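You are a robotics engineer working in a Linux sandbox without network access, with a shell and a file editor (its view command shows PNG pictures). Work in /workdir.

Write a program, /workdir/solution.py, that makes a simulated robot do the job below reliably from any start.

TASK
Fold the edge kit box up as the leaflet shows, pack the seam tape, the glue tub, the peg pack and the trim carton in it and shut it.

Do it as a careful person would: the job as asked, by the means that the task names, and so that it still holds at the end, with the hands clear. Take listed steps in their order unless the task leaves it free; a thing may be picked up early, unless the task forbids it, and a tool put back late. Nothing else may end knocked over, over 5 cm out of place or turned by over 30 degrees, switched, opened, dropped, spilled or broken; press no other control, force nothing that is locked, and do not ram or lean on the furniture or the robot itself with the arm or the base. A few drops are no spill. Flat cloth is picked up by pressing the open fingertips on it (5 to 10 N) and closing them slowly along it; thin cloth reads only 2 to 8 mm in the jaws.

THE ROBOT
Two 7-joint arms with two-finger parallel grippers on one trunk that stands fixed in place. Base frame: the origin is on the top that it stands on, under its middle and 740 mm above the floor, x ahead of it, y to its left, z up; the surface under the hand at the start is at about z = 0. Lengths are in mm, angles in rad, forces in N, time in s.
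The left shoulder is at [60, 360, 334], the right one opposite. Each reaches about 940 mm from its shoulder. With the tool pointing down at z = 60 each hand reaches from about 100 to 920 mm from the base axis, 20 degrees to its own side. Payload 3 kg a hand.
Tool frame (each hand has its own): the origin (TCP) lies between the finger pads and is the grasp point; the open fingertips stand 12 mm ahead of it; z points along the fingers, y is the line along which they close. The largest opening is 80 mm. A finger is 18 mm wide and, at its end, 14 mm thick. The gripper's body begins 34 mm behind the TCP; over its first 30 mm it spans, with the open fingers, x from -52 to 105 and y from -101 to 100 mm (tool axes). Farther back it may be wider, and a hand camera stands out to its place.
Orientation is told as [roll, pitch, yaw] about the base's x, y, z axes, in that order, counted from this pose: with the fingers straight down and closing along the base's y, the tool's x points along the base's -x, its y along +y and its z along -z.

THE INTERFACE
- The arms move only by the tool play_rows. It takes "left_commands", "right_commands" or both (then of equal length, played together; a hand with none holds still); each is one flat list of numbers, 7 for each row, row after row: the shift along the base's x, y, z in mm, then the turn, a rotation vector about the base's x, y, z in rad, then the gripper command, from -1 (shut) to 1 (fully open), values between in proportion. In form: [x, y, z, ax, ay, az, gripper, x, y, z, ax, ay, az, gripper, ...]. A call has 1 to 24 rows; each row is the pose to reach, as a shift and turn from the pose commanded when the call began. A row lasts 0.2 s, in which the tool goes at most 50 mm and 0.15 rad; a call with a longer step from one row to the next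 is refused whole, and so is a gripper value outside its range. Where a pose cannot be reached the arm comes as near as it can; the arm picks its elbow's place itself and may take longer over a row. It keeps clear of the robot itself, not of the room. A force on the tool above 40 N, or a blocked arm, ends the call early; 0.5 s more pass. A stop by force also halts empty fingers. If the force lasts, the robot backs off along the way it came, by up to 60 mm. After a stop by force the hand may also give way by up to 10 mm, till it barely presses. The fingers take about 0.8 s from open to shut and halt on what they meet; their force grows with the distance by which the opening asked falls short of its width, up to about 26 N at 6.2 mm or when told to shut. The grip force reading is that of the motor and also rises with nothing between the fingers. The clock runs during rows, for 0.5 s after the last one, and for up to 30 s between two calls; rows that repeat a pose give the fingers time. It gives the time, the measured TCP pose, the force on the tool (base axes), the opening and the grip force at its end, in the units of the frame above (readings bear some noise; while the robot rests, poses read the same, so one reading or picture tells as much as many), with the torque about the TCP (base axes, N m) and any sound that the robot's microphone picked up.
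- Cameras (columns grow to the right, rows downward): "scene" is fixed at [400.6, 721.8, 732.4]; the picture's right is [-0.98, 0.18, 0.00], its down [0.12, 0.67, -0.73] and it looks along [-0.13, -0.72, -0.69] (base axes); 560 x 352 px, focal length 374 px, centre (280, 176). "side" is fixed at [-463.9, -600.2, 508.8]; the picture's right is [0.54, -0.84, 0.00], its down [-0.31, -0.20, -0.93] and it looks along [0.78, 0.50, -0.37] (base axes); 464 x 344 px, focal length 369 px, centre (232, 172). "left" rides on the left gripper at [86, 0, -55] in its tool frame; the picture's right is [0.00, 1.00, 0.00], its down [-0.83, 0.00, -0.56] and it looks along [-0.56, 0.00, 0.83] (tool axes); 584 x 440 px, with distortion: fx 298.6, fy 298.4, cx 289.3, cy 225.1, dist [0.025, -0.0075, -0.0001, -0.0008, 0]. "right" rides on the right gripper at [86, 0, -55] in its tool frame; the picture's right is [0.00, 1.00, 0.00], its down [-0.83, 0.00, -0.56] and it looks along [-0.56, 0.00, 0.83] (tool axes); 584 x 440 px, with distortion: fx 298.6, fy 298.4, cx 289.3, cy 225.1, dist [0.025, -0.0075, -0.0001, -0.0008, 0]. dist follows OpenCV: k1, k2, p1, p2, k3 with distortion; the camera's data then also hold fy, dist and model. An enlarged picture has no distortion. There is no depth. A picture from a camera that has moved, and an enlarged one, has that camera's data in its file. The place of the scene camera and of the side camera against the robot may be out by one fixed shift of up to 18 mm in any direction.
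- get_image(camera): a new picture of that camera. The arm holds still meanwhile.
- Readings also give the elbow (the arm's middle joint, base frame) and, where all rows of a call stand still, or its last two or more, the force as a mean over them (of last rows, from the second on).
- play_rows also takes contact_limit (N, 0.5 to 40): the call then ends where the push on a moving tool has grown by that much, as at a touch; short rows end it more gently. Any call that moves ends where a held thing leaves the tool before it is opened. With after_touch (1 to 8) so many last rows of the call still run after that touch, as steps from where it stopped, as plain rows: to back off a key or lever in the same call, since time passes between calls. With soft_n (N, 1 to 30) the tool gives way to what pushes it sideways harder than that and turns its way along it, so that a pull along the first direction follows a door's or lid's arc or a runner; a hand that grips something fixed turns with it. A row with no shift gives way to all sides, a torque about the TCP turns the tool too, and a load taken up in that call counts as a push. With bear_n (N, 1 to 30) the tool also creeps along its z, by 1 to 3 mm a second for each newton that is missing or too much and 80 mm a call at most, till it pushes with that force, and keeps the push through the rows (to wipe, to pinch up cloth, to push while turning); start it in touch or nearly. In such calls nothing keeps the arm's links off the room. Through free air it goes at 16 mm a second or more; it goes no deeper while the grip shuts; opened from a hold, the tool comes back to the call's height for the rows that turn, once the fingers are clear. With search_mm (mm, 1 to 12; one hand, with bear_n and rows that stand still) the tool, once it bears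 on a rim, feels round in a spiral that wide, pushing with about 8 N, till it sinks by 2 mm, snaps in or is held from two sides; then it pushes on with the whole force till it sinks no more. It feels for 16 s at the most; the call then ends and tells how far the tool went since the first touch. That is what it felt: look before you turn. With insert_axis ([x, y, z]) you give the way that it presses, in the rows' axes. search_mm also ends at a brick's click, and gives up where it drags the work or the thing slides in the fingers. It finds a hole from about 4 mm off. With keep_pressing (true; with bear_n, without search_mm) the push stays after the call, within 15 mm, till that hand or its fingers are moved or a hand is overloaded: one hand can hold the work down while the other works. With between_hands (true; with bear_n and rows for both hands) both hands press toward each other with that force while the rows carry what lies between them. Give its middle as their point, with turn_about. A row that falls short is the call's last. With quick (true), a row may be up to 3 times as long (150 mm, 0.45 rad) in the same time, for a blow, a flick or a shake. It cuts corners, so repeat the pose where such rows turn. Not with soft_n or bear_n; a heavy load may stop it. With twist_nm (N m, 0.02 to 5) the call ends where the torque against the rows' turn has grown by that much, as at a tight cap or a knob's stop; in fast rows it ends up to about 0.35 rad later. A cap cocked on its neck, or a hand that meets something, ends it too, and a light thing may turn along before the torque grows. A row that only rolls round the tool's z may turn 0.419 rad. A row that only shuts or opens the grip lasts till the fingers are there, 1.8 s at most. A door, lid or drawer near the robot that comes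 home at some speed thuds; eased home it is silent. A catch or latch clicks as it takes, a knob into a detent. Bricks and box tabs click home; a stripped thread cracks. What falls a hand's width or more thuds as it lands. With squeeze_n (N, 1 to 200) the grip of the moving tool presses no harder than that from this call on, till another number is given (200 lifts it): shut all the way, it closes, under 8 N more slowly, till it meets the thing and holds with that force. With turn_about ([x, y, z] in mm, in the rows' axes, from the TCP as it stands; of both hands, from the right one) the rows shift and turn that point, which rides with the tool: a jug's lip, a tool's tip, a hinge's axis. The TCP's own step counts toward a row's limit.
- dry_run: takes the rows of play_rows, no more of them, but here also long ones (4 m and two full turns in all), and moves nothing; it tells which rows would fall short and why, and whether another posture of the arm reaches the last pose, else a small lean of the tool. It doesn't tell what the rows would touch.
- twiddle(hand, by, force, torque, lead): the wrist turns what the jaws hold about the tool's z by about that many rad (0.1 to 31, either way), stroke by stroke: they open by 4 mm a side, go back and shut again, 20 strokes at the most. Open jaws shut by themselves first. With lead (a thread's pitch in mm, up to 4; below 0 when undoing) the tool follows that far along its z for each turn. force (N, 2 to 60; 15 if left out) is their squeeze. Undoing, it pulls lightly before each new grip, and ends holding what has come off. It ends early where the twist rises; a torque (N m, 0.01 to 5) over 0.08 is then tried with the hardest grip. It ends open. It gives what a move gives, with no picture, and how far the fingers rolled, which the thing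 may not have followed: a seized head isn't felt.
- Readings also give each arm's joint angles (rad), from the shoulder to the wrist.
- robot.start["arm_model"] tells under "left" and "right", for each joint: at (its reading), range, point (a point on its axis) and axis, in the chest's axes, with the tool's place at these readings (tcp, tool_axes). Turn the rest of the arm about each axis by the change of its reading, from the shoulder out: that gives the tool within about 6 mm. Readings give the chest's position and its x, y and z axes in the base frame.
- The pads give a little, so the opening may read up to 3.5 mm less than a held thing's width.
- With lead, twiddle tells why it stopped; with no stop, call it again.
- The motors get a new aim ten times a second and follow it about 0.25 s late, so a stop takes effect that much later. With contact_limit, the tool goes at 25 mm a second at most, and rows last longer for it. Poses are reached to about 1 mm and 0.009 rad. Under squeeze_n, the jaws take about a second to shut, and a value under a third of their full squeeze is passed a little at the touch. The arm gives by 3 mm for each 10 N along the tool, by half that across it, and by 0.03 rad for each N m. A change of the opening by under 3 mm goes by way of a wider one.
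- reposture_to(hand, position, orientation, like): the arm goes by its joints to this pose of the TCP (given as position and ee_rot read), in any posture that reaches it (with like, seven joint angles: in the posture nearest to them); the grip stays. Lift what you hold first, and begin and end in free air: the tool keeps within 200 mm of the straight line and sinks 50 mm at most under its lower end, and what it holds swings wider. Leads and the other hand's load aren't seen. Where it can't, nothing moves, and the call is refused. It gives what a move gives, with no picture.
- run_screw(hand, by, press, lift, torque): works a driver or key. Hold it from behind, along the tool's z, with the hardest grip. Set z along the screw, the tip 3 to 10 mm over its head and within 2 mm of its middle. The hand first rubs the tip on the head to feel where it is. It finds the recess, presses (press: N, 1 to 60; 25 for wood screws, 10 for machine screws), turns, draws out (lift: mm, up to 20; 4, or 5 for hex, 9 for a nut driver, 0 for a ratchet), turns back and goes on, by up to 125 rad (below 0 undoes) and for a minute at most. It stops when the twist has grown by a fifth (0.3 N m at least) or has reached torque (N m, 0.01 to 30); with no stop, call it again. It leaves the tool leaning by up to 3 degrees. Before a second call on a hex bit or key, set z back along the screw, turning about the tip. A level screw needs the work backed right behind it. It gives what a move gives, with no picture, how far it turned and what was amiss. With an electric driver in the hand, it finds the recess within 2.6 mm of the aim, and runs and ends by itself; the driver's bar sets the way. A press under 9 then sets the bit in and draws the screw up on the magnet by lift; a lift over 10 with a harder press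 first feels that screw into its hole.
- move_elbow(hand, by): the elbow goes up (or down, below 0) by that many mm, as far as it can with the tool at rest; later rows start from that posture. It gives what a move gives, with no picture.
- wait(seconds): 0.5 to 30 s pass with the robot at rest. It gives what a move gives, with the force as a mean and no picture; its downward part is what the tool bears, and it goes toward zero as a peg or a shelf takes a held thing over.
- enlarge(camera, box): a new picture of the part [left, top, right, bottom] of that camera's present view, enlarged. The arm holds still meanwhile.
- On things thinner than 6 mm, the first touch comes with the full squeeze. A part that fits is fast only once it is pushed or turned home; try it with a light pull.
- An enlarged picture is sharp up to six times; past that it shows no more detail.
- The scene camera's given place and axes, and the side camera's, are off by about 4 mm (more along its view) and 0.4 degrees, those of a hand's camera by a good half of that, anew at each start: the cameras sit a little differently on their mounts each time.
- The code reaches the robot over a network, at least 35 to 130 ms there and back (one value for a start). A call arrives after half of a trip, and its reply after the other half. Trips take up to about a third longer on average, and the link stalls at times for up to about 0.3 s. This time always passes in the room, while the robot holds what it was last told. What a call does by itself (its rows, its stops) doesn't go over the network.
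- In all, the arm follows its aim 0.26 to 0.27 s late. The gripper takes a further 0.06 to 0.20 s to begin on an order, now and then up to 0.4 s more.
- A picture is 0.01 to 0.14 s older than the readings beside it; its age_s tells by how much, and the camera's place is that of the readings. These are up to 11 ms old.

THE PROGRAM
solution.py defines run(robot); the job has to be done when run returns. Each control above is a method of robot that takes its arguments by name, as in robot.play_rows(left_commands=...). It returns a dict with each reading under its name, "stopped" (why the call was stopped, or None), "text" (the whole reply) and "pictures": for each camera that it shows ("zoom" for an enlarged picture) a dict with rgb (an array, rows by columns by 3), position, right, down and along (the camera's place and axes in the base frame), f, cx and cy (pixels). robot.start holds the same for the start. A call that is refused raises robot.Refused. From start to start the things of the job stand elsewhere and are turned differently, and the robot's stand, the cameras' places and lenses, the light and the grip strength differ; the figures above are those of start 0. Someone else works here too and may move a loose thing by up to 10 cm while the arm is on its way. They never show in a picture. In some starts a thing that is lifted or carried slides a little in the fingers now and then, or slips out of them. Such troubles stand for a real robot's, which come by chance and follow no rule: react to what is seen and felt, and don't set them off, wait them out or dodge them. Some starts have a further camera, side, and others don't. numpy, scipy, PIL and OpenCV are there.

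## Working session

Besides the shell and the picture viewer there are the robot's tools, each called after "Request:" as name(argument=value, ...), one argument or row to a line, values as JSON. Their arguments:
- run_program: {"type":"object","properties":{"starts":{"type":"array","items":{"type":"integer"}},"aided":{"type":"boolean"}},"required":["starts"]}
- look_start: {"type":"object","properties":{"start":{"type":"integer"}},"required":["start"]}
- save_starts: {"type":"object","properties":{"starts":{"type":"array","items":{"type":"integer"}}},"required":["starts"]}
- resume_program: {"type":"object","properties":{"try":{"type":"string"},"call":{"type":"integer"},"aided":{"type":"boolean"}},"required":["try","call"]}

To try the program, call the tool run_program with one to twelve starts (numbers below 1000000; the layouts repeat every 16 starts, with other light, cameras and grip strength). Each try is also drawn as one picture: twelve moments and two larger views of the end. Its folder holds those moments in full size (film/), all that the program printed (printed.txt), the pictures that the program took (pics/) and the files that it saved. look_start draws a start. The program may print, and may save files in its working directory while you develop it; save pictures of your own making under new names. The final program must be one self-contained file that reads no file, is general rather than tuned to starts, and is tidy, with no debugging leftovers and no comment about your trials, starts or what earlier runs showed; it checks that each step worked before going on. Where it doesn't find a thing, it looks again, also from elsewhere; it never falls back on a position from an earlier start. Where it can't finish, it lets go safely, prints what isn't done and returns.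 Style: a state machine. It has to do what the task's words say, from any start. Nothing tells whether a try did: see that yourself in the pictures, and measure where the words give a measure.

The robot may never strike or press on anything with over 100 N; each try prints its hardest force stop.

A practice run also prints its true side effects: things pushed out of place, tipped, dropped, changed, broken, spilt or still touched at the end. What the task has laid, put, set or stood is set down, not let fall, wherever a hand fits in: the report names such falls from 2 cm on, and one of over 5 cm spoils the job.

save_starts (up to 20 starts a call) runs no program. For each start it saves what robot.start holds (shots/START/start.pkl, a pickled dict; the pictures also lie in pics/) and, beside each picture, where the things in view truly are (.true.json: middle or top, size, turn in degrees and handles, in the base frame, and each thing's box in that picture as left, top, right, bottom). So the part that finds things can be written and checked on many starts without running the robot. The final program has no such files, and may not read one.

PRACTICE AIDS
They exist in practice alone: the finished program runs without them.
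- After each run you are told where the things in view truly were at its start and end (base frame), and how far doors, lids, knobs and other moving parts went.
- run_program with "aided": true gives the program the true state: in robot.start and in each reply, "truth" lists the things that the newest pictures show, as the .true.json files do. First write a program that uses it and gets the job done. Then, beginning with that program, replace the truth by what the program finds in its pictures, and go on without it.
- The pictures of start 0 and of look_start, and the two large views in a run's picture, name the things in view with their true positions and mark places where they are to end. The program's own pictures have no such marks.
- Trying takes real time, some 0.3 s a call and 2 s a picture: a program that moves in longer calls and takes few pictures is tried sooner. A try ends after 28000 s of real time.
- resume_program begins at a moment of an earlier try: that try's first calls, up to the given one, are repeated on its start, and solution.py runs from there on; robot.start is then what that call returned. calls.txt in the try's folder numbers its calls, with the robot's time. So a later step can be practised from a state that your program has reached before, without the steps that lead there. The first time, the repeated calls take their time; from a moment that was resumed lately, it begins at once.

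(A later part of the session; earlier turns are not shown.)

Request:
run_program(
  starts=[0,1,2,3,4,6,7,8,9,10,13,14],
  aided=true,
)

```text
start 0: the program ran to its end; ended at 542 s after 287 calls; force stops 1, the hardest at 45 N; side effects: none; picture: runs/069_start0/film.png
truly, at the start (base frame, mm): edge kit box middle [216.0, 85.0, 2.0], turned 27.0 degrees; seam tape middle [191.0, -189.0, 10.0], turned -6.0 degrees; edge kit box inside top [215.0, 87.0, 3.0], turned 27.0 degrees; glue tub middle [266.0, -281.0, 12.0], turned -82.0 degrees; peg pack middle [83.0, -235.0, 11.0], turned 92.0 degrees; trim carton middle [406.0, -227.0, 10.0], turned 148.0 degrees; box leaflet middle [580.0, 83.0, 133.0], turned -99.0 degrees; fabric bolt middle [464.0, -480.0, 20.0], turned -89.0 degrees; edge kit box right front ear middle [363.0, 40.0, 2.0], turned to -0.0 degrees (shut 90.0, open 0.0); edge kit box inner wall middle [289.0, -59.0, 2.0], turned to 0.0 degrees (shut 90.0, open 0.0); edge kit box wall top middle [276.0, -34.0, 2.0], turned to -0.0 degrees (shut 90.0, open 0.0); edge kit box right side middle [315.0, 135.0, 2.0], turned to 0.0 degrees (shut 90.0, open 0.0); edge kit box front wall middle [264.0, -10.0, 2.0], turned to -0.0 degrees (shut 90.0, open 0.0)
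truly, at the end (base frame, mm): edge kit box middle [273.0, -18.0, 2.0], turned 27.0 degrees; seam tape middle [452.0, -313.0, 10.0], turned -2.0 degrees; edge kit box inside top [273.0, -16.0, 3.0], turned 27.0 degrees; glue tub middle [456.0, -376.0, 12.0], turned -83.0 degrees; peg pack middle [532.0, -356.0, 11.0], turned 89.0 degrees; trim carton middle [373.0, -368.0, 10.0], turned 90.0 degrees; edge kit box inner wall middle [322.0, -113.0, 68.0], turned to 3.2 degrees (shut 90.0, open 0.0); edge kit box wall top middle [325.0, -119.0, 42.0], turned to 52.2 degrees (shut 90.0, open 0.0); edge kit box right back ear middle [305.0, 117.0, 26.0], turned to -0.4 degrees (shut 90.0, open 0.0); edge kit box left front ear middle [256.0, -119.0, 30.0], turned to 83.1 degrees (shut 90.0, open 0.0); edge kit box front wall middle [318.0, -105.0, 20.0], turned to 48.5 degrees (shut 90.0, open 0.0); edge kit box right front ear middle [365.0, -63.0, 30.0], turned to 81.8 degrees (shut 90.0, open 0.0); edge kit box right lid wing middle [267.0, 216.0, 2.0], turned to 0.1 degrees (shut 90.0, open 0.0); edge kit box right side middle [353.0, 23.0, 26.0], turned to 82.5 degrees (shut 90.0, open 0.0); edge kit box left side middle [193.0, -59.0, 26.0], turned to 81.3 degrees (shut 90.0, open 0.0); edge kit box back wall middle [225.0, 77.0, 2.0], turned to -0.0 degrees (shut 90.0, open 0.0)
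truly, parts that move: edge kit box right front ear turns from 90 (shut) to 0 (open) degrees: -0 at the start, -13.7 to 141.5 on the way, 81.8 at the end; edge kit box inner wall turns from 90 (shut) to 0 (open) degrees: 0 at the start, 0 to 13.2 on the way, 3.2 at the end; edge kit box wall top turns from 90 (shut) to 0 (open) degrees: -0 at the start, -0 to 92.8 on the way, 52.2 at the end; edge kit box right side turns from 90 (shut) to 0 (open) degrees: 0 at the start, 0 to 141.1 on the way, 82.5 at the end; edge kit box front wall turns from 90 (shut) to 0 (open) degrees: -0 at the start, -0 to 88.5 on the way, 48.5 at the end; edge kit box right back ear turns from 90 (shut) to 0 (open) degrees: 0 at the start, -13.7 to 0.2 on the way, -0.4 at the end; edge kit box back wall turns from 90 (shut) to 0 (open) degrees: -0 at the start, -0.2 to 0.3 on the way, -0 at the end; edge kit box right lid wing turns from 90 (shut) to 0 (open) degrees: 0 at the start, 0 to 0.1 on the way, 0.1 at the end
Could not roll and lock the front wall: stopped in row 4 (right hand): the force on the tool passed its limit at 45 N (the readings are from after the stop); the commanded pose is now the measured one.
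Could not roll and lock the front wall: the front wall stands at 48 degrees.
Could not roll and lock the front wall: the front wall stands at 48 degrees.
Could not roll and lock the front wall: the front wall stands at 48 degrees.
Not done: roll and lock the front wall, turn in the back ears, crease the flap, crease the left wing, crease the right wing, lift the lid, raise the back wall, pack the seam tape, pack the glue tub, pack the peg pack, pack the trim carton, shut the lid.

start 1: the program ran to its end; ended at 998 s after 476 calls; force stops 0; side effects: none; picture: runs/069_start1/film.png
truly, at the start (base frame, mm): edge kit box middle [246.0, -175.0, 2.0], turned 19.0 degrees; seam tape middle [248.0, -511.0, 10.0], turned 173.0 degrees; edge kit box inside top [245.0, -173.0, 3.0], turned 19.0 degrees; glue tub middle [141.0, -576.0, 12.0], turned -8.0 degrees; peg pack middle [412.0, -487.0, 11.0], turned 135.0 degrees; trim carton middle [255.0, -629.0, 10.0], turned 100.0 degrees; box leaflet middle [570.0, -217.0, 133.0], turned -91.0 degrees; edge kit box right back ear middle [316.0, -39.0, 2.0], turned to 0.0 degrees (shut 90.0, open 0.0); edge kit box inner wall middle [299.0, -328.0, 2.0], turned to 0.0 degrees (shut 90.0, open 0.0); edge kit box right side middle [351.0, -138.0, 2.0], turned to 0.0 degrees (shut 90.0, open 0.0); edge kit box wall top middle [290.0, -302.0, 2.0], turned to -0.0 degrees (shut 90.0, open 0.0); edge kit box right front ear middle [386.0, -240.0, 2.0], turned to -0.0 degrees (shut 90.0, open 0.0); edge kit box right lid wing middle [272.0, 57.0, 2.0], turned to 0.0 degrees (shut 90.0, open 0.0); edge kit box front wall middle [280.0, -275.0, 2.0], turned to -0.0 degrees (shut 90.0, open 0.0);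 edge kit box left front ear middle [176.0, -313.0, 2.0], turned to -0.0 degrees (shut 90.0, open 0.0); edge kit box back wall middle [211.0, -75.0, 2.0], turned to -0.0 degrees (shut 90.0, open 0.0)
truly, at the end (base frame, mm): edge kit box middle [317.0, -61.0, 2.0], turned -9.0 degrees; seam tape middle [373.0, -20.0, 13.0], turned 171.0 degrees; edge kit box inside top [317.0, -59.0, 3.0], turned -9.0 degrees; glue tub middle [301.0, -11.0, 15.0], turned -18.0 degrees; peg pack middle [264.0, -73.0, 14.0], turned 81.0 degrees; trim carton middle [332.0, -86.0, 13.0], turned 81.0 degrees; edge kit box wall top middle [305.0, -138.0, 51.0], turned to 89.4 degrees (shut 90.0, open 0.0); edge kit box lid flap middle [306.0, -130.0, 29.0], turned to 86.5 degrees (shut 90.0, open 0.0); edge kit box front wall middle [305.0, -142.0, 26.0], turned to 89.4 degrees (shut 90.0, open 0.0); edge kit box inner wall middle [306.0, -135.0, 26.0], turned to 89.7 degrees (shut 90.0, open 0.0); edge kit box lid middle [318.0, -54.0, 50.0], turned to 93.1 degrees (shut 90.0, open 0.0); edge kit box right front ear middle [362.0, -147.0, 26.0], turned to 89.6 degrees (shut 90.0, open 0.0); edge kit box left front ear middle [249.0, -130.0, 25.0], turned to 89.6 degrees (shut 90.0, open 0.0); edge kit box right lid wing middle [399.0, -69.0, 31.0], turned to 89.4 degrees (shut 90.0, open 0.0); edge kit box right side middle [403.0, -74.0, 26.0], turned to 89.8 degrees (shut 90.0, open 0.0); edge kit box left lid wing middle [237.0, -44.0, 31.0], turned to 89.4 degrees (shut 90.0, open 0.0)
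truly, parts that move: edge kit box right back ear turns from 90 (shut) to 0 (open) degrees: 0 at the start, -12.1 to 156.2 on the way, 90.4 at the end; edge kit box inner wall turns from 90 (shut) to 0 (open) degrees: 0 at the start, 0 to 107.3 on the way, 89.7 at the end; edge kit box right side turns from 90 (shut) to 0 (open) degrees: 0 at the start, 0 to 140.4 on the way, 89.8 at the end; edge kit box wall top turns from 90 (shut) to 0 (open) degrees: -0 at the start, -0 to 97.3 on the way, 89.4 at the end; edge kit box right front ear turns from 90 (shut) to 0 (open) degrees: -0 at the start, -12.1 to 140 on the way, 89.6 at the end; edge kit box right lid wing turns from 90 (shut) to 0 (open) degrees: 0 at the start, 0 to 157.4 on the way, 89.4 at the end; edge kit box front wall turns from 90 (shut) to 0 (open) degrees: -0 at the start, -0 to 90.5 on the way, 89.4 at the end; edge kit box left front ear turns from 90 (shut) to 0 (open) degrees: -0 at the start, -11.1 to 142.6 on the way, 89.6 at the end
The box is folded, packed and shut.

start 2: the program ran to its end; ended at 537 s after 285 calls; force stops 1, the hardest at 40 N; side effects: none; picture: runs/069_start2/film.png
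truly, at the start (base frame, mm): edge kit box middle [215.0, 113.0, 2.0], turned -25.0 degrees; seam tape middle [340.0, -171.0, 10.0], turned -112.0 degrees; edge kit box inside top [215.0, 114.0, 3.0], turned -25.0 degrees; glue tub middle [84.0, -198.0, 12.0], turned -74.0 degrees; peg pack middle [410.0, -301.0, 11.0], turned -171.0 degrees; trim carton middle [230.0, -270.0, 10.0], turned -180.0 degrees; fabric bolt middle [464.0, -480.0, 20.0], turned -89.0 degrees; box leaflet middle [577.0, 42.0, 133.0], turned -88.0 degrees
truly, at the end (base frame, mm): edge kit box middle [272.0, -18.0, 2.0], turned 27.0 degrees; seam tape middle [373.0, -377.0, 10.0], turned -112.0 degrees; edge kit box inside top [271.0, -17.0, 3.0], turned 27.0 degrees; glue tub middle [452.0, -280.0, 12.0], turned -74.0 degrees; peg pack middle [451.0, -358.0, 11.0], turned -89.0 degrees; trim carton middle [528.0, -362.0, 10.0], turned -90.0 degrees; edge kit box inner wall middle [324.0, -120.0, 71.0], turned to 1.4 degrees (shut 90.0, open 0.0); edge kit box wall top middle [323.0, -118.0, 44.0], turned to 30.9 degrees (shut 90.0, open 0.0); edge kit box right back ear middle [305.0, 118.0, 25.0], turned to -0.2 degrees (shut 90.0, open 0.0); edge kit box left front ear middle [255.0, -118.0, 30.0], turned to 83.9 degrees (shut 90.0, open 0.0); edge kit box front wall middle [316.0, -104.0, 21.0], turned to 52.6 degrees (shut 90.0, open 0.0); edge kit box right front ear middle [367.0, -62.0, 32.0], turned to 81.5 degrees (shut 90.0, open 0.0); edge kit box right lid wing middle [265.0, 215.0, 2.0], turned to 0.1 degrees (shut 90.0, open 0.0); edge kit box right side middle [354.0, 24.0, 26.0], turned to 76.9 degrees (shut 90.0, open 0.0); edge kit box left side middle [192.0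, -59.0, 26.0], turned to 82.0 degrees (shut 90.0, open 0.0); edge kit box back wall middle [223.0, 76.0, 2.0], turned to -0.0 degrees (shut 90.0, open 0.0)
truly, parts that move: edge kit box right back ear turns from 90 (shut) to 0 (open) degrees: 0 at the start, -14.3 to 0.1 on the way, -0.2 at the end; edge kit box right lid wing turns from 90 (shut) to 0 (open) degrees: 0 at the start, 0 to 0.1 on the way, 0.1 at the end; edge kit box right side turns from 90 (shut) to 0 (open) degrees: 0 at the start, 0 to 141.4 on the way, 76.9 at the end; edge kit box back wall turns from 90 (shut) to 0 (open) degrees: -0 at the start, -0.1 to 0.3 on the way, -0 at the end; edge kit box lid turns from 90 (shut) to 0 (open) degrees: 0 at the start, -0.3 to 0.1 on the way, 0 at the end; edge kit box right front ear turns from 90 (shut) to 0 (open) degrees: -0 at the start, -14.3 to 145 on the way, 81.5 at the end; edge kit box lid flap turns from 90 (shut) to 0 (open) degrees: 0 at the start, 0 to 0 on the way, 0 at the end; edge kit box left back ear turns from 90 (shut) to 0 (open) degrees: 0 at the start, -11.5 to 0.1 on the way, -0.6 at the end
Could not fold up the left side: stopped in row 24 (right hand): the held thing left the tool; the commanded pose is now the measured one.
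Could not roll and lock the front wall: stopped in row 2 (right hand): the force on the tool passed its limit at 40 N (the readings are from after the stop); the commanded pose is now the measured one.
Could not roll and lock the front wall: the front wall stands at 53 degrees.
Could not roll and lock the front wall: the front wall stands at 53 degrees.
Could not roll and lock the front wall: the front wall stands at 53 degrees.
Not done: roll and lock the front wall, turn in the back ears, crease the flap, crease the left wing, crease the right wing, lift the lid, raise the back wall, pack the seam tape, pack the glue tub, pack the peg pack, pack the trim carton, shut the lid.

start 3: the program ran to its end; ended at 1159 s after 613 calls; force stops 0; side effects: none; picture: runs/069_start3/film.png
truly, at the start (base frame, mm): edge kit box middle [210.0, 135.0, 2.0], turned 2.0 degrees; seam tape middle [400.0, -66.0, 10.0], turned -66.0 degrees; edge kit box inside top [210.0, 136.0, 3.0], turned 2.0 degrees; glue tub middle [193.0, -132.0, 12.0], turned -114.0 degrees; peg pack middle [88.0, -177.0, 11.0], turned -46.0 degrees; trim carton middle [286.0, -130.0, 10.0], turned 150.0 degrees; box leaflet middle [596.0, 262.0, 133.0], turned -84.0 degrees; fabric bolt middle [464.0, -380.0, 20.0], turned -89.0 degrees; edge kit box right side middle [321.0, 139.0, 2.0], turned to 0.0 degrees (shut 90.0, open 0.0); edge kit box right front ear middle [325.0, 31.0, 2.0], turned to -0.0 degrees (shut 90.0, open 0.0); edge kit box right back ear middle [318.0, 244.0, 2.0], turned to 0.0 degrees (shut 90.0, open 0.0)
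truly, at the end (base frame, mm): edge kit box middle [314.0, -62.0, 2.0], turned -9.0 degrees; seam tape middle [370.0, -26.0, 13.0], turned -99.0 degrees; edge kit box inside top [314.0, -60.0, 3.0], turned -9.0 degrees; glue tub middle [299.0, -12.0, 15.0], turned -124.0 degrees; peg pack middle [260.0, -73.0, 14.0], turned -100.0 degrees; trim carton middle [328.0, -86.0, 13.0], turned 80.0 degrees; edge kit box wall top middle [301.0, -139.0, 51.0], turned to 89.4 degrees (shut 90.0, open 0.0); edge kit box lid flap middle [303.0, -131.0, 30.0], turned to 86.9 degrees (shut 90.0, open 0.0); edge kit box front wall middle [301.0, -142.0, 26.0], turned to 89.4 degrees (shut 90.0, open 0.0); edge kit box inner wall middle [302.0, -135.0, 26.0], turned to 89.7 degrees (shut 90.0, open 0.0); edge kit box right front ear middle [358.0, -148.0, 26.0], turned to 89.6 degrees (shut 90.0, open 0.0); edge kit box lid middle [315.0, -54.0, 50.0], turned to 92.8 degrees (shut 90.0, open 0.0); edge kit box left front ear middle [245.0, -130.0, 26.0], turned to 89.6 degrees (shut 90.0, open 0.0); edge kit box right lid wing middle [396.0, -71.0, 31.0], turned to 89.7 degrees (shut 90.0, open 0.0); edge kit box right side middle [400.0, -76.0, 26.0], turned to 89.5 degrees (shut 90.0, open 0.0); edge kit box left lid wing middle [233.0, -44.0, 31.0], turned to 88.9 degrees (shut 90.0, open 0.0)
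truly, parts that move: edge kit box right side turns from 90 (shut) to 0 (open) degrees: 0 at the start, 0 to 141.5 on the way, 89.5 at the end; edge kit box right front ear turns from 90 (shut) to 0 (open) degrees: -0 at the start, -14.4 to 140.2 on the way, 89.6 at the end; edge kit box right back ear turns from 90 (shut) to 0 (open) degrees: 0 at the start, -14.4 to 157.3 on the way, 91.1 at the end; edge kit box back wall turns from 90 (shut) to 0 (open) degrees: -0 at the start, -0.4 to 90.6 on the way, 87.4 at the end; edge kit box right lid wing turns from 90 (shut) to 0 (open) degrees: 0 at the start, 0 to 155.6 on the way, 89.7 at the end; edge kit box front wall turns from 90 (shut) to 0 (open) degrees: -0 at the start, -0 to 90.5 on the way, 89.4 at the end; edge kit box wall top turns from 90 (shut) to 0 (open) degrees: -0 at the start, -0 to 94 on the way, 89.4 at the end; edge kit box inner wall turns from 90 (shut) to 0 (open) degrees: 0 at the start, 0 to 108.1 on the way, 89.7 at the end
Could not fold up the left side: stopped in row 20 (right hand): the held thing left the tool; the commanded pose is now the measured one.
Could not pack the glue tub: stopped in row 8 (right hand): the held thing left the tool; the commanded pose is now the measured one.
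Could not pack the glue tub: stopped in row 15 (right hand): the held thing left the tool; the commanded pose is now the measured one.
The box is folded, packed and shut.

start 4: the program ran to its end; ended at 1149 s after 594 calls; force stops 0; side effects: none; picture: runs/069_start4/film.png
truly, at the start (base frame, mm): edge kit box middle [268.0, 132.0, 2.0], turned 17.0 degrees; seam tape middle [101.0, -47.0, 10.0], turned -33.0 degrees; edge kit box inside top [268.0, 134.0, 3.0], turned 17.0 degrees; glue tub middle [421.0, -131.0, 12.0], turned -4.0 degrees; peg pack middle [264.0, -192.0, 11.0], turned -54.0 degrees; trim carton middle [110.0, -186.0, 10.0], turned -32.0 degrees; box leaflet middle [546.0, 258.0, 133.0], turned -84.0 degrees; fabric bolt middle [414.0, -380.0, 20.0], turned -89.0 degrees; edge kit box right side middle [374.0, 166.0, 2.0], turned to 0.0 degrees (shut 90.0, open 0.0); edge kit box right back ear middle [343.0, 267.0, 2.0], turned to 0.0 degrees (shut 90.0, open 0.0); edge kit box right front ear middle [407.0, 63.0, 2.0], turned to -0.0 degrees (shut 90.0, open 0.0); edge kit box inner wall middle [317.0, -22.0, 2.0], turned to 0.0 degrees (shut 90.0, open 0.0); edge kit box wall top middle [309.0, 4.0, 2.0], turned to -0.0 degrees (shut 90.0, open 0.0)
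truly, at the end (base frame, mm): edge kit box middle [314.0, -64.0, 2.0], turned -9.0 degrees; seam tape middle [371.0, -23.0, 13.0], turned -37.0 degrees; edge kit box inside top [314.0, -62.0, 3.0], turned -9.0 degrees; glue tub middle [297.0, -14.0, 15.0], turned 1.0 degrees; peg pack middle [260.0, -79.0, 14.0], turned -99.0 degrees; trim carton middle [328.0, -89.0, 13.0], turned -100.0 degrees; edge kit box wall top middle [301.0, -142.0, 51.0], turned to 90.6 degrees (shut 90.0, open 0.0); edge kit box lid flap middle [303.0, -133.0, 30.0], turned to 86.8 degrees (shut 90.0, open 0.0); edge kit box front wall middle [301.0, -145.0, 26.0], turned to 89.4 degrees (shut 90.0, open 0.0); edge kit box inner wall middle [302.0, -138.0, 26.0], turned to 88.5 degrees (shut 90.0, open 0.0); edge kit box lid middle [315.0, -57.0, 50.0], turned to 92.9 degrees (shut 90.0, open 0.0); edge kit box right front ear middle [358.0, -151.0, 26.0], turned to 89.6 degrees (shut 90.0, open 0.0); edge kit box left front ear middle [245.0, -132.0, 26.0], turned to 89.6 degrees (shut 90.0, open 0.0); edge kit box right lid wing middle [396.0, -73.0, 31.0], turned to 89.9 degrees (shut 90.0, open 0.0); edge kit box right side middle [399.0, -78.0, 26.0], turned to 90.0 degrees (shut 90.0, open 0.0); edge kit box left lid wing middle [234.0, -47.0, 31.0], turned to 89.7 degrees (shut 90.0, open 0.0)
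truly, parts that move: edge kit box right side turns from 90 (shut) to 0 (open) degrees: 0 at the start, 0 to 139.8 on the way, 90 at the end; edge kit box right back ear turns from 90 (shut) to 0 (open) degrees: 0 at the start, -10.9 to 158.3 on the way, 90 at the end; edge kit box right front ear turns from 90 (shut) to 0 (open) degrees: -0 at the start, -11 to 141.7 on the way, 89.6 at the end; edge kit box inner wall turns from 90 (shut) to 0 (open) degrees: 0 at the start, 0 to 108 on the way, 88.5 at the end; edge kit box wall top turns from 90 (shut) to 0 (open) degrees: -0 at the start, -0 to 97.3 on the way, 90.6 at the end; edge kit box front wall turns from 90 (shut) to 0 (open) degrees: -0 at the start, -0 to 90.3 on the way, 89.4 at the end; edge kit box back wall turns from 90 (shut) to 0 (open) degrees: -0 at the start, -0.4 to 90.5 on the way, 87.4 at the end; edge kit box right lid wing turns from 90 (shut) to 0 (open) degrees: 0 at the start, 0 to 157 on the way, 89.9 at the end
Could not clear the table: the trim carton is not between the fingers.
The box is folded, packed and shut.

start 6: the program ran to its end; ended at 264 s after 160 calls; force stops 0; side effects: none; picture: runs/069_start6/film.png
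truly, at the start (base frame, mm): edge kit box middle [248.0, -240.0, 2.0], turned 24.0 degrees; seam tape middle [192.0, -581.0, 10.0], turned 39.0 degrees; edge kit box inside top [247.0, -238.0, 3.0], turned 24.0 degrees; glue tub middle [450.0, -432.0, 12.0], turned -145.0 degrees; peg pack middle [79.0, -573.0, 11.0], turned -171.0 degrees; trim carton middle [317.0, -471.0, 10.0], turned -146.0 degrees; box leaflet middle [600.0, -224.0, 133.0], turned -91.0 degrees; edge kit box right side middle [350.0, -195.0, 2.0], turned to 0.0 degrees (shut 90.0, open 0.0); edge kit box right back ear middle [307.0, -98.0, 2.0], turned to 0.0 degrees (shut 90.0, open 0.0); edge kit box right front ear middle [393.0, -293.0, 2.0], turned to -0.0 degrees (shut 90.0, open 0.0); edge kit box right lid wing middle [255.0, -6.0, 2.0], turned to 0.0 degrees (shut 90.0, open 0.0); edge kit box back wall middle [205.0, -143.0, 2.0], turned to -0.0 degrees (shut 90.0, open 0.0); edge kit box front wall middle [291.0, -337.0, 2.0], turned to -0.0 degrees (shut 90.0, open 0.0); edge kit box wall top middle [302.0, -362.0, 2.0], turned to -0.0 degrees (shut 90.0, open 0.0)
truly, at the end (base frame, mm): edge kit box middle [294.0, -27.0, 2.0], turned 4.0 degrees; seam tape middle [252.0, -604.0, 10.0], turned 39.0 degrees; edge kit box inside top [294.0, -25.0, 3.0], turned 4.0 degrees; glue tub middle [450.0, -432.0, 12.0], turned -145.0 degrees; peg pack middle [376.0, -609.0, 11.0], turned -172.0 degrees; trim carton middle [339.0, -496.0, 10.0], turned -146.0 degrees; edge kit box left side middle [204.0, -33.0, 26.0], turned to 81.2 degrees (shut 90.0, open 0.0); edge kit box right side middle [405.0, -20.0, 2.0], turned to 0.1 degrees (shut 90.0, open 0.0); edge kit box back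 wall middle [287.0, 79.0, 2.0], turned to -0.0 degrees (shut 90.0, open 0.0); edge kit box left front ear middle [210.0, -140.0, 26.0], turned to -0.8 degrees (shut 90.0, open 0.0); edge kit box right back ear middle [398.0, 86.0, 2.0], turned to 0.1 degrees (shut 90.0, open 0.0); edge kit box left back ear middle [197.0, 73.0, 26.0], turned to -0.8 degrees (shut 90.0, open 0.0); edge kit box front wall middle [301.0, -133.0, 2.0], turned to 0.1 degrees (shut 90.0, open 0.0); edge kit box right front ear middle [412.0, -127.0, 2.0], turned to 0.0 degrees (shut 90.0, open 0.0); edge kit box lid middle [281.0, 180.0, 2.0], turned to 0.0 degrees (shut 90.0, open 0.0); edge kit box wall top middle [302.0, -161.0, 2.0], turned to 0.0 degrees (shut 90.0, open 0.0)
truly, parts that move: edge kit box right side turns from 90 (shut) to 0 (open) degrees: 0 at the start, 0 to 0.1 on the way, 0.1 at the end; edge kit box right back ear turns from 90 (shut) to 0 (open) degrees: 0 at the start, 0 to 0.1 on the way, 0.1 at the end; edge kit box right front ear turns from 90 (shut) to 0 (open) degrees: -0 at the start, -0 to -0 on the way, 0 at the end; edge kit box right lid wing turns from 90 (shut) to 0 (open) degrees: 0 at the start, 0 to 0 on the way, 0 at the end; edge kit box back wall turns from 90 (shut) to 0 (open) degrees: -0 at the start, -0.1 to 0.2 on the way, -0 at the end; edge kit box front wall turns from 90 (shut) to 0 (open) degrees: -0 at the start, -0 to 0.1 on the way, 0.1 at the end; edge kit box wall top turns from 90 (shut) to 0 (open) degrees: -0 at the start, -0 to -0 on the way, 0 at the end; edge kit box inner wall turns from 90 (shut) to 0 (open) degrees: 0 at the start, 0 to 0 on the way, 0 at the end
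Could not fold up the left side: the left hand does not get clear of the work.
Could not fold up the left side: the left hand does not get clear of the work.
Could not fold up the left side: the left hand does not get clear of the work.
Could not fold up the left side: the left hand does not get clear of the work.
Could not draw the hands back: the left hand does not get clear of the work.
Not done: fold up the left side, fold up the right side, turn in the right front ear, turn in the left front ear, roll and lock the front wall, turn in the back ears, crease the flap, crease the left wing, crease the right wing, lift the lid, raise the back wall, pack the seam tape, pack the glue tub, pack the peg pack, pack the trim carton, shut the lid.

start 7: the program ran to its end; ended at 1000 s after 506 calls; force stops 0; side effects: none; picture: runs/069_start7/film.png
truly, at the start (base frame, mm): edge kit box middle [325.0, 174.0, 2.0], turned 36.0 degrees; seam tape middle [364.0, -192.0, 10.0], turned -130.0 degrees; edge kit box inside top [324.0, 175.0, 3.0], turned 36.0 degrees; glue tub middle [245.0, -118.0, 12.0], turned 60.0 degrees; peg pack middle [118.0, -54.0, 11.0], turned 159.0 degrees; trim carton middle [212.0, -17.0, 10.0], turned 72.0 degrees; box leaflet middle [608.0, 180.0, 133.0], turned -90.0 degrees; fabric bolt middle [464.0, -380.0, 20.0], turned -89.0 degrees; edge kit box right front ear middle [478.0, 153.0, 2.0], turned to -0.0 degrees (shut 90.0, open 0.0); edge kit box right side middle [414.0, 240.0, 2.0], turned to 0.0 degrees (shut 90.0, open 0.0); edge kit box front wall middle [388.0, 88.0, 2.0], turned to -0.0 degrees (shut 90.0, open 0.0); edge kit box inner wall middle [420.0, 44.0, 2.0], turned to 0.0 degrees (shut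 90.0, open 0.0); edge kit box wall top middle [404.0, 66.0, 2.0], turned to -0.0 degrees (shut 90.0, open 0.0); edge kit box right back ear middle [351.0, 325.0, 2.0], turned to 0.0 degrees (shut 90.0, open 0.0); edge kit box left front ear middle [299.0, 22.0, 2.0], turned to -0.0 degrees (shut 90.0, open 0.0); edge kit box back wall middle [262.0, 259.0, 2.0], turned to -0.0 degrees (shut 90.0, open 0.0)
truly, at the end (base frame, mm): edge kit box middle [314.0, -64.0, 2.0], turned -10.0 degrees; seam tape middle [370.0, -23.0, 13.0], turned -130.0 degrees; edge kit box inside top [314.0, -63.0, 3.0], turned -10.0 degrees; glue tub middle [300.0, -11.0, 15.0], turned 51.0 degrees; peg pack middle [261.0, -71.0, 14.0], turned 80.0 degrees; trim carton middle [329.0, -86.0, 13.0], turned 81.0 degrees; edge kit box wall top middle [301.0, -142.0, 51.0], turned to 91.1 degrees (shut 90.0, open 0.0); edge kit box lid flap middle [302.0, -133.0, 29.0], turned to 86.6 degrees (shut 90.0, open 0.0); edge kit box front wall middle [300.0, -145.0, 26.0], turned to 89.4 degrees (shut 90.0, open 0.0); edge kit box inner wall middle [302.0, -138.0, 26.0], turned to 88.1 degrees (shut 90.0, open 0.0); edge kit box lid middle [315.0, -57.0, 50.0], turned to 93.0 degrees (shut 90.0, open 0.0); edge kit box right front ear middle [358.0, -151.0, 26.0], turned to 89.6 degrees (shut 90.0, open 0.0); edge kit box left front ear middle [245.0, -132.0, 26.0], turned to 89.6 degrees (shut 90.0, open 0.0); edge kit box right lid wing middle [396.0, -74.0, 31.0], turned to 89.5 degrees (shut 90.0, open 0.0); edge kit box right side middle [400.0, -79.0, 26.0], turned to 89.5 degrees (shut 90.0, open 0.0); edge kit box left lid wing middle [234.0, -46.0, 31.0], turned to 90.5 degrees (shut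 90.0, open 0.0)
truly, parts that move: edge kit box right front ear turns from 90 (shut) to 0 (open) degrees: -0 at the start, -14.7 to 144.4 on the way, 89.6 at the end; edge kit box right side turns from 90 (shut) to 0 (open) degrees: 0 at the start, 0 to 141.6 on the way, 89.5 at the end; edge kit box front wall turns from 90 (shut) to 0 (open) degrees: -0 at the start, -0 to 90 on the way, 89.4 at the end; edge kit box inner wall turns from 90 (shut) to 0 (open) degrees: 0 at the start, 0 to 108.1 on the way, 88.1 at the end; edge kit box wall top turns from 90 (shut) to 0 (open) degrees: -0 at the start, -0 to 97.8 on the way, 91.1 at the end; edge kit box right back ear turns from 90 (shut) to 0 (open) degrees: 0 at the start, -14.7 to 156.6 on the way, 89.9 at the end; edge kit box left front ear turns from 90 (shut) to 0 (open) degrees: -0 at the start, -12.1 to 141.3 on the way, 89.6 at the end; edge kit box back wall turns from 90 (shut) to 0 (open) degrees: -0 at the start, -0.7 to 90.5 on the way, 87.4 at the end
The box is folded, packed and shut.

start 8: the program ran to its end; ended at 624 s after 325 calls; force stops 0; side effects: none; picture: runs/069_start8/film.png
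truly, at the start (base frame, mm): edge kit box middle [211.0, 160.0, 2.0], turned 6.0 degrees; seam tape middle [334.0, -270.0, 10.0], turned -30.0 degrees; edge kit box inside top [210.0, 161.0, 3.0], turned 6.0 degrees; glue tub middle [98.0, -51.0, 12.0], turned 179.0 degrees; peg pack middle [213.0, -150.0, 11.0], turned 180.0 degrees; trim carton middle [59.0, -200.0, 10.0], turned -179.0 degrees; box leaflet middle [567.0, 170.0, 133.0], turned -90.0 degrees; fabric bolt middle [414.0, -430.0, 20.0], turned -89.0 degrees; edge kit box right side middle [321.0, 172.0, 2.0], turned to 0.0 degrees (shut 90.0, open 0.0); edge kit box right front ear middle [333.0, 65.0, 2.0], turned to -0.0 degrees (shut 90.0, open 0.0); edge kit box right back ear middle [309.0, 277.0, 2.0], turned to 0.0 degrees (shut 90.0, open 0.0); edge kit box right lid wing middle [288.0, 380.0, 2.0], turned to 0.0 degrees (shut 90.0, open 0.0)
truly, at the end (base frame, mm): edge kit box middle [270.0, -15.0, 2.0], turned 27.0 degrees; seam tape middle [420.0, -324.0, 10.0], turned -30.0 degrees; edge kit box inside top [269.0, -14.0, 3.0], turned 27.0 degrees; glue tub middle [472.0, -231.0, 12.0], turned 176.0 degrees; peg pack middle [500.0, -309.0, 11.0], turned -90.0 degrees; trim carton middle [552.0, -218.0, 10.0], turned -90.0 degrees; edge kit box wall top middle [306.0, -85.0, 51.0], turned to 90.3 degrees (shut 90.0, open 0.0); edge kit box right back ear middle [300.0, 118.0, 26.0], turned to -0.6 degrees (shut 90.0, open 0.0); edge kit box left front ear middle [255.0, -111.0, 26.0], turned to 89.6 degrees (shut 90.0, open 0.0); edge kit box front wall middle [308.0, -88.0, 26.0], turned to 89.4 degrees (shut 90.0, open 0.0); edge kit box inner wall middle [304.0, -82.0, 26.0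], turned to 88.9 degrees (shut 90.0, open 0.0); edge kit box right front ear middle [357.0, -59.0, 26.0], turned to 89.6 degrees (shut 90.0, open 0.0); edge kit box right lid wing middle [264.0, 218.0, 2.0], turned to 0.1 degrees (shut 90.0, open 0.0); edge kit box right side middle [348.0, 24.0, 26.0], turned to 89.3 degrees (shut 90.0, open 0.0); edge kit box left side middle [193.0, -55.0, 26.0], turned to 89.3 degrees (shut 90.0, open 0.0); edge kit box back wall middle [222.0, 79.0, 2.0], turned to -0.1 degrees (shut 90.0, open 0.0)
truly, parts that move: edge kit box right side turns from 90 (shut) to 0 (open) degrees: 0 at the start, 0 to 140.6 on the way, 89.3 at the end; edge kit box right front ear turns from 90 (shut) to 0 (open) degrees: -0 at the start, -12.5 to 139.8 on the way, 89.6 at the end; edge kit box right back ear turns from 90 (shut) to 0 (open) degrees: 0 at the start, -12.5 to 0.3 on the way, -0.6 at the end; edge kit box right lid wing turns from 90 (shut) to 0 (open) degrees: 0 at the start, 0 to 0.1 on the way, 0.1 at the end; edge kit box front wall turns from 90 (shut) to 0 (open) degrees: -0 at the start, -0 to 90.5 on the way, 89.4 at the end; edge kit box wall top turns from 90 (shut) to 0 (open) degrees: -0 at the start, -0 to 97 on the way, 90.3 at the end; edge kit box inner wall turns from 90 (shut) to 0 (open) degrees: 0 at the start, 0 to 107.4 on the way, 88.9 at the end; edge kit box back wall turns from 90 (shut) to 0 (open) degrees: -0 at the start, -0.6 to 0.3 on the way, -0.1 at the end
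Could not clear the table: the glue tub is not between the fingers.
Could not roll and lock the front wall: stopped in row 7 (left hand): the arm was blocked (arm near the robot's body); the commanded pose is now the measured one.
Could not roll and lock the front wall: stopped in row 2 (left hand): the arm was blocked (arm near the robot's body); the commanded pose is now the measured one.
Could not roll and lock the front wall: stopped in row 3 (left hand): the arm was blocked (arm near the robot's body); the commanded pose is now the measured one.
Could not roll and lock the front wall: stopped in row 2 (left hand): the arm was blocked (arm near the robot's body); the commanded pose is now the measured one.
Not done: roll and lock the front wall, turn in the back ears, crease the flap, crease the left wing, crease the right wing, lift the lid, raise the back wall, pack the seam tape, pack the glue tub, pack the peg pack, pack the trim carton, shut the lid.

start 9: the program ran to its end; ended at 1203 s after 605 calls; force stops 0; side effects: none; picture: runs/069_start9/film.png
truly, at the start (base frame, mm): edge kit box middle [355.0, 158.0, 2.0], turned -9.0 degrees; seam tape middle [393.0, -189.0, 10.0], turned 35.0 degrees; edge kit box inside top [355.0, 160.0, 3.0], turned -9.0 degrees; glue tub middle [332.0, -286.0, 12.0], turned 26.0 degrees; peg pack middle [301.0, -153.0, 11.0], turned 79.0 degrees; trim carton middle [148.0, -3.0, 10.0], turned 108.0 degrees; box leaflet middle [594.0, 137.0, 133.0], turned -96.0 degrees; edge kit box right side middle [465.0, 141.0, 2.0], turned to 0.0 degrees (shut 90.0, open 0.0); edge kit box right back ear middle [481.0, 246.0, 2.0], turned to 0.0 degrees (shut 90.0, open 0.0); fabric bolt middle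 [464.0, -430.0, 20.0], turned -89.0 degrees; edge kit box back wall middle [371.0, 263.0, 2.0], turned to -0.0 degrees (shut 90.0, open 0.0); edge kit box right front ear middle [449.0, 35.0, 2.0], turned to -0.0 degrees (shut 90.0, open 0.0); edge kit box right lid wing middle [487.0, 351.0, 2.0], turned to 0.0 degrees (shut 90.0, open 0.0); edge kit box front wall middle [339.0, 53.0, 2.0], turned to -0.0 degrees (shut 90.0, open 0.0); edge kit box lid middle [386.0, 363.0, 2.0], turned to 0.0 degrees (shut 90.0, open 0.0); edge kit box inner wall middle [331.0, -2.0, 2.0], turned to 0.0 degrees (shut 90.0, open 0.0)
truly, at the end (base frame, mm): edge kit box middle [314.0, -62.0, 2.0], turned -8.0 degrees; seam tape middle [368.0, -28.0, 13.0], turned 52.0 degrees; edge kit box inside top [314.0, -60.0, 3.0], turned -8.0 degrees; glue tub middle [297.0, -8.0, 15.0], turned 18.0 degrees; peg pack middle [259.0, -70.0, 14.0], turned 81.0 degrees; trim carton middle [328.0, -86.0, 13.0], turned 82.0 degrees; edge kit box wall top middle [302.0, -139.0, 51.0], turned to 89.5 degrees (shut 90.0, open 0.0); edge kit box lid flap middle [303.0, -131.0, 33.0], turned to 87.7 degrees (shut 90.0, open 0.0); edge kit box front wall middle [302.0, -143.0, 26.0], turned to 89.4 degrees (shut 90.0, open 0.0); edge kit box inner wall middle [303.0, -136.0, 26.0], turned to 89.7 degrees (shut 90.0, open 0.0); edge kit box lid middle [315.0, -55.0, 52.0], turned to 91.8 degrees (shut 90.0, open 0.0); edge kit box right front ear middle [359.0, -148.0, 26.0], turned to 89.6 degrees (shut 90.0, open 0.0); edge kit box left front ear middle [246.0, -131.0, 25.0], turned to 89.6 degrees (shut 90.0, open 0.0); edge kit box right lid wing middle [396.0, -70.0, 33.0], turned to 89.5 degrees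 (shut 90.0, open 0.0); edge kit box right side middle [399.0, -75.0, 26.0], turned to 89.7 degrees (shut 90.0, open 0.0); edge kit box left lid wing middle [234.0, -46.0, 33.0], turned to 91.0 degrees (shut 90.0, open 0.0)
truly, parts that move: edge kit box right side turns from 90 (shut) to 0 (open) degrees: 0 at the start, 0 to 141.2 on the way, 89.7 at the end; edge kit box right back ear turns from 90 (shut) to 0 (open) degrees: 0 at the start, -13.9 to 155.8 on the way, 90.3 at the end; edge kit box back wall turns from 90 (shut) to 0 (open) degrees: -0 at the start, -0.7 to 90.6 on the way, 87.3 at the end; edge kit box right front ear turns from 90 (shut) to 0 (open) degrees: -0 at the start, -13.9 to 142.7 on the way, 89.6 at the end; edge kit box right lid wing turns from 90 (shut) to 0 (open) degrees: 0 at the start, 0 to 158.7 on the way, 89.5 at the end; edge kit box front wall turns from 90 (shut) to 0 (open) degrees: -0 at the start, -0 to 90.5 on the way, 89.4 at the end; edge kit box lid turns from 90 (shut) to 0 (open) degrees: 0 at the start, -1 to 91.8 on the way, 91.8 at the end; edge kit box inner wall turns from 90 (shut) to 0 (open) degrees: 0 at the start, 0 to 108.8 on the way, 89.7 at the end
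Could not clear the table: the peg pack is not between the fingers.
Could not clear the table: stopped in row 4 (right hand): the arm was blocked (arm near the robot's body); the commanded pose is now the measured one.
Could not raise the back wall: the back wall stands at 25 degrees.
The box is folded, packed and shut.

start 10: the program ran to its end; ended at 1147 s after 576 calls; force stops 0; side effects: none; picture: runs/069_start10/film.png
truly, at the start (base frame, mm): edge kit box middle [215.0, 172.0, 2.0], turned -2.0 degrees; seam tape middle [43.0, -121.0, 10.0], turned 37.0 degrees; edge kit box inside top [215.0, 174.0, 3.0], turned -2.0 degrees; glue tub middle [254.0, -109.0, 12.0], turned -107.0 degrees; peg pack middle [298.0, -269.0, 11.0], turned -113.0 degrees; trim carton middle [3.0, -223.0, 10.0], turned 152.0 degrees; box leaflet middle [520.0, 246.0, 133.0], turned -80.0 degrees; fabric bolt middle [414.0, -430.0, 20.0], turned -89.0 degrees; edge kit box right side middle [326.0, 169.0, 2.0], turned to 0.0 degrees (shut 90.0, open 0.0); edge kit box right front ear middle [322.0, 61.0, 2.0], turned to -0.0 degrees (shut 90.0, open 0.0); edge kit box right back ear middle [329.0, 275.0, 2.0], turned to 0.0 degrees (shut 90.0, open 0.0)
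truly, at the end (base frame, mm): edge kit box middle [312.0, -64.0, 2.0], turned -9.0 degrees; seam tape middle [367.0, -30.0, 13.0], turned 21.0 degrees; edge kit box inside top [312.0, -62.0, 3.0], turned -9.0 degrees; glue tub middle [296.0, -9.0, 15.0], turned -131.0 degrees; peg pack middle [257.0, -78.0, 14.0], turned -98.0 degrees; trim carton middle [325.0, -93.0, 13.0], turned 81.0 degrees; edge kit box wall top middle [300.0, -142.0, 51.0], turned to 89.2 degrees (shut 90.0, open 0.0); edge kit box lid flap middle [301.0, -134.0, 29.0], turned to 86.7 degrees (shut 90.0, open 0.0); edge kit box front wall middle [300.0, -145.0, 26.0], turned to 89.4 degrees (shut 90.0, open 0.0); edge kit box inner wall middle [301.0, -138.0, 26.0], turned to 90.0 degrees (shut 90.0, open 0.0); edge kit box lid middle [313.0, -57.0, 50.0], turned to 93.0 degrees (shut 90.0, open 0.0); edge kit box right front ear middle [357.0, -150.0, 26.0], turned to 89.6 degrees (shut 90.0, open 0.0); edge kit box left front ear middle [244.0, -133.0, 26.0], turned to 89.6 degrees (shut 90.0, open 0.0); edge kit box right lid wing middle [394.0, -72.0, 31.0], turned to 89.9 degrees (shut 90.0, open 0.0); edge kit box right side middle [398.0, -77.0, 26.0], turned to 89.7 degrees (shut 90.0, open 0.0); edge kit box left lid wing middle [232.0, -48.0, 31.0], turned to 91.3 degrees (shut 90.0, open 0.0)
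truly, parts that move: edge kit box right side turns from 90 (shut) to 0 (open) degrees: 0 at the start, 0 to 142.3 on the way, 89.7 at the end; edge kit box right front ear turns from 90 (shut) to 0 (open) degrees: -0 at the start, -17.1 to 138.2 on the way, 89.6 at the end; edge kit box right back ear turns from 90 (shut) to 0 (open) degrees: 0 at the start, -17 to 156.3 on the way, 90.3 at the end; edge kit box front wall turns from 90 (shut) to 0 (open) degrees: -0 at the start, -0 to 90.4 on the way, 89.4 at the end; edge kit box wall top turns from 90 (shut) to 0 (open) degrees: -0 at the start, -0 to 97.3 on the way, 89.2 at the end; edge kit box back wall turns from 90 (shut) to 0 (open) degrees: -0 at the start, -0.4 to 90.5 on the way, 87.4 at the end; edge kit box inner wall turns from 90 (shut) to 0 (open) degrees: 0 at the start, 0 to 106.7 on the way, 90 at the end; edge kit box right lid wing turns from 90 (shut) to 0 (open) degrees: 0 at the start, 0 to 155.7 on the way, 89.9 at the end
Could not fold up the left side: stopped in row 22 (right hand): the held thing left the tool; the commanded pose is now the measured one.
The box is folded, packed and shut.

start 13: the program ran to its end; ended at 528 s after 302 calls; force stops 1, the hardest at 42 N; side effects: none; picture: runs/069_start13/film.png
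truly, at the start (base frame, mm): edge kit box middle [248.0, 110.0, 2.0], turned -3.0 degrees; seam tape middle [357.0, -331.0, 10.0], turned -104.0 degrees; edge kit box inside top [248.0, 111.0, 3.0], turned -3.0 degrees; glue tub middle [120.0, -241.0, 12.0], turned 35.0 degrees; peg pack middle [468.0, -205.0, 11.0], turned 139.0 degrees; trim carton middle [295.0, -225.0, 10.0], turned -98.0 degrees; fabric bolt middle [464.0, -480.0, 20.0], turned -89.0 degrees; box leaflet middle [577.0, 152.0, 133.0], turned -91.0 degrees; edge kit box right front ear middle [353.0, -4.0, 2.0], turned to -0.0 degrees (shut 90.0, open 0.0); edge kit box right side middle [359.0, 104.0, 2.0], turned to 0.0 degrees (shut 90.0, open 0.0)
truly, at the end (base frame, mm): edge kit box middle [273.0, -16.0, 2.0], turned 27.0 degrees; seam tape middle [516.0, -372.0, 10.0], turned -95.0 degrees; edge kit box inside top [272.0, -15.0, 3.0], turned 27.0 degrees; glue tub middle [540.0, -307.0, 12.0], turned 35.0 degrees; peg pack middle [436.0, -362.0, 11.0], turned 90.0 degrees; trim carton middle [456.0, -272.0, 10.0], turned -90.0 degrees; edge kit box inner wall middle [321.0, -110.0, 66.0], turned to 16.1 degrees (shut 90.0, open 0.0); edge kit box wall top middle [326.0, -118.0, 40.0], turned to 49.6 degrees (shut 90.0, open 0.0); edge kit box right back ear middle [304.0, 119.0, 26.0], turned to -0.6 degrees (shut 90.0, open 0.0); edge kit box left front ear middle [256.0, -117.0, 30.0], turned to 81.8 degrees (shut 90.0, open 0.0); edge kit box front wall middle [318.0, -104.0, 19.0], turned to 46.2 degrees (shut 90.0, open 0.0); edge kit box right front ear middle [365.0, -61.0, 30.0], turned to 81.2 degrees (shut 90.0, open 0.0); edge kit box right lid wing middle [266.0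, 217.0, 2.0], turned to 0.2 degrees (shut 90.0, open 0.0); edge kit box right side middle [353.0, 25.0, 26.0], turned to 82.0 degrees (shut 90.0, open 0.0); edge kit box left side middle [193.0, -57.0, 26.0], turned to 82.1 degrees (shut 90.0, open 0.0); edge kit box back wall middle [224.0, 78.0, 2.0], turned to -0.1 degrees (shut 90.0, open 0.0)
truly, parts that move: edge kit box right front ear turns from 90 (shut) to 0 (open) degrees: -0 at the start, -12.3 to 140.6 on the way, 81.2 at the end; edge kit box right side turns from 90 (shut) to 0 (open) degrees: 0 at the start, 0 to 140.5 on the way, 82 at the end; edge kit box right back ear turns from 90 (shut) to 0 (open) degrees: 0 at the start, -12.3 to 0.3 on the way, -0.6 at the end; edge kit box back wall turns from 90 (shut) to 0 (open) degrees: -0 at the start, -0.1 to 0.3 on the way, -0.1 at the end; edge kit box right lid wing turns from 90 (shut) to 0 (open) degrees: 0 at the start, 0 to 0.2 on the way, 0.2 at the end; edge kit box front wall turns from 90 (shut) to 0 (open) degrees: -0 at the start, -0 to 86.8 on the way, 46.2 at the end; edge kit box lid turns from 90 (shut) to 0 (open) degrees: 0 at the start, -0.2 to 0 on the way, -0 at the end; edge kit box wall top turns from 90 (shut) to 0 (open) degrees: -0 at the start, -0 to 92 on the way, 49.6 at the end
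Could not clear the table: the seam tape is not between the fingers.
Could not roll and lock the front wall: stopped in row 5 (right hand): the force on the tool passed its limit at 42 N (the readings are from after the stop); the commanded pose is now the measured one.
Could not roll and lock the front wall: the front wall stands at 46 degrees.
Could not roll and lock the front wall: the front wall stands at 46 degrees.
Could not roll and lock the front wall: the front wall stands at 46 degrees.
Not done: roll and lock the front wall, turn in the back ears, crease the flap, crease the left wing, crease the right wing, lift the lid, raise the back wall, pack the seam tape, pack the glue tub, pack the peg pack, pack the trim carton, shut the lid.

start 14: the program ran to its end; ended at 1116 s after 580 calls; force stops 0; side effects: none; picture: runs/069_start14/film.png
truly, at the start (base frame, mm): edge kit box middle [241.0, 88.0, 2.0], turned 13.0 degrees; seam tape middle [176.0, -234.0, 10.0], turned -162.0 degrees; edge kit box inside top [241.0, 89.0, 3.0], turned 13.0 degrees; glue tub middle [141.0, -135.0, 12.0], turned 59.0 degrees; peg pack middle [297.0, -173.0, 11.0], turned -134.0 degrees; trim carton middle [427.0, -149.0, 10.0], turned 99.0 degrees; box leaflet middle [572.0, 236.0, 133.0], turned -95.0 degrees; fabric bolt middle [464.0, -380.0, 20.0], turned -89.0 degrees; edge kit box right front ear middle [374.0, 8.0, 2.0], turned to -0.0 degrees (shut 90.0, open 0.0); edge kit box right side middle [350.0, 113.0, 2.0], turned to 0.0 degrees (shut 90.0, open 0.0); edge kit box inner wall middle [278.0, -70.0, 2.0], turned to 0.0 degrees (shut 90.0, open 0.0)
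truly, at the end (base frame, mm): edge kit box middle [313.0, -64.0, 2.0], turned -9.0 degrees; seam tape middle [368.0, -22.0, 13.0], turned -159.0 degrees; edge kit box inside top [313.0, -62.0, 3.0], turned -9.0 degrees; glue tub middle [297.0, -15.0, 15.0], turned 53.0 degrees; peg pack middle [257.0, -79.0, 14.0], turned -99.0 degrees; trim carton middle [324.0, -94.0, 13.0], turned 81.0 degrees; edge kit box wall top middle [301.0, -141.0, 51.0], turned to 90.4 degrees (shut 90.0, open 0.0); edge kit box lid flap middle [302.0, -133.0, 29.0], turned to 86.5 degrees (shut 90.0, open 0.0); edge kit box front wall middle [300.0, -145.0, 26.0], turned to 89.4 degrees (shut 90.0, open 0.0); edge kit box inner wall middle [301.0, -138.0, 26.0], turned to 88.7 degrees (shut 90.0, open 0.0); edge kit box lid middle [314.0, -57.0, 50.0], turned to 93.2 degrees (shut 90.0, open 0.0); edge kit box right front ear middle [357.0, -150.0, 26.0], turned to 89.6 degrees (shut 90.0, open 0.0); edge kit box left front ear middle [244.0, -132.0, 26.0], turned to 89.6 degrees (shut 90.0, open 0.0); edge kit box right lid wing middle [395.0, -72.0, 31.0], turned to 89.2 degrees (shut 90.0, open 0.0); edge kit box right side middle [398.0, -77.0, 26.0], turned to 89.7 degrees (shut 90.0, open 0.0); edge kit box left lid wing middle [232.0, -47.0, 31.0], turned to 89.9 degrees (shut 90.0, open 0.0)
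truly, parts that move: edge kit box right front ear turns from 90 (shut) to 0 (open) degrees: -0 at the start, -14.3 to 138.4 on the way, 89.6 at the end; edge kit box right side turns from 90 (shut) to 0 (open) degrees: 0 at the start, 0 to 141.4 on the way, 89.7 at the end; edge kit box inner wall turns from 90 (shut) to 0 (open) degrees: 0 at the start, 0 to 108.9 on the way, 88.7 at the end; edge kit box right back ear turns from 90 (shut) to 0 (open) degrees: 0 at the start, -14.2 to 154.7 on the way, 89.5 at the end; edge kit box back wall turns from 90 (shut) to 0 (open) degrees: -0 at the start, -0.5 to 90.5 on the way, 87.5 at the end; edge kit box right lid wing turns from 90 (shut) to 0 (open) degrees: 0 at the start, 0 to 155.7 on the way, 89.2 at the end; edge kit box front wall turns from 90 (shut) to 0 (open) degrees: -0 at the start, -0 to 90.5 on the way, 89.4 at the end; edge kit box wall top turns from 90 (shut) to 0 (open) degrees: -0 at the start, -0 to 97.3 on the way, 90.4 at the end
Could not fold up the left side: the left hand does not get clear of the work.
The box is folded, packed and shut.
```

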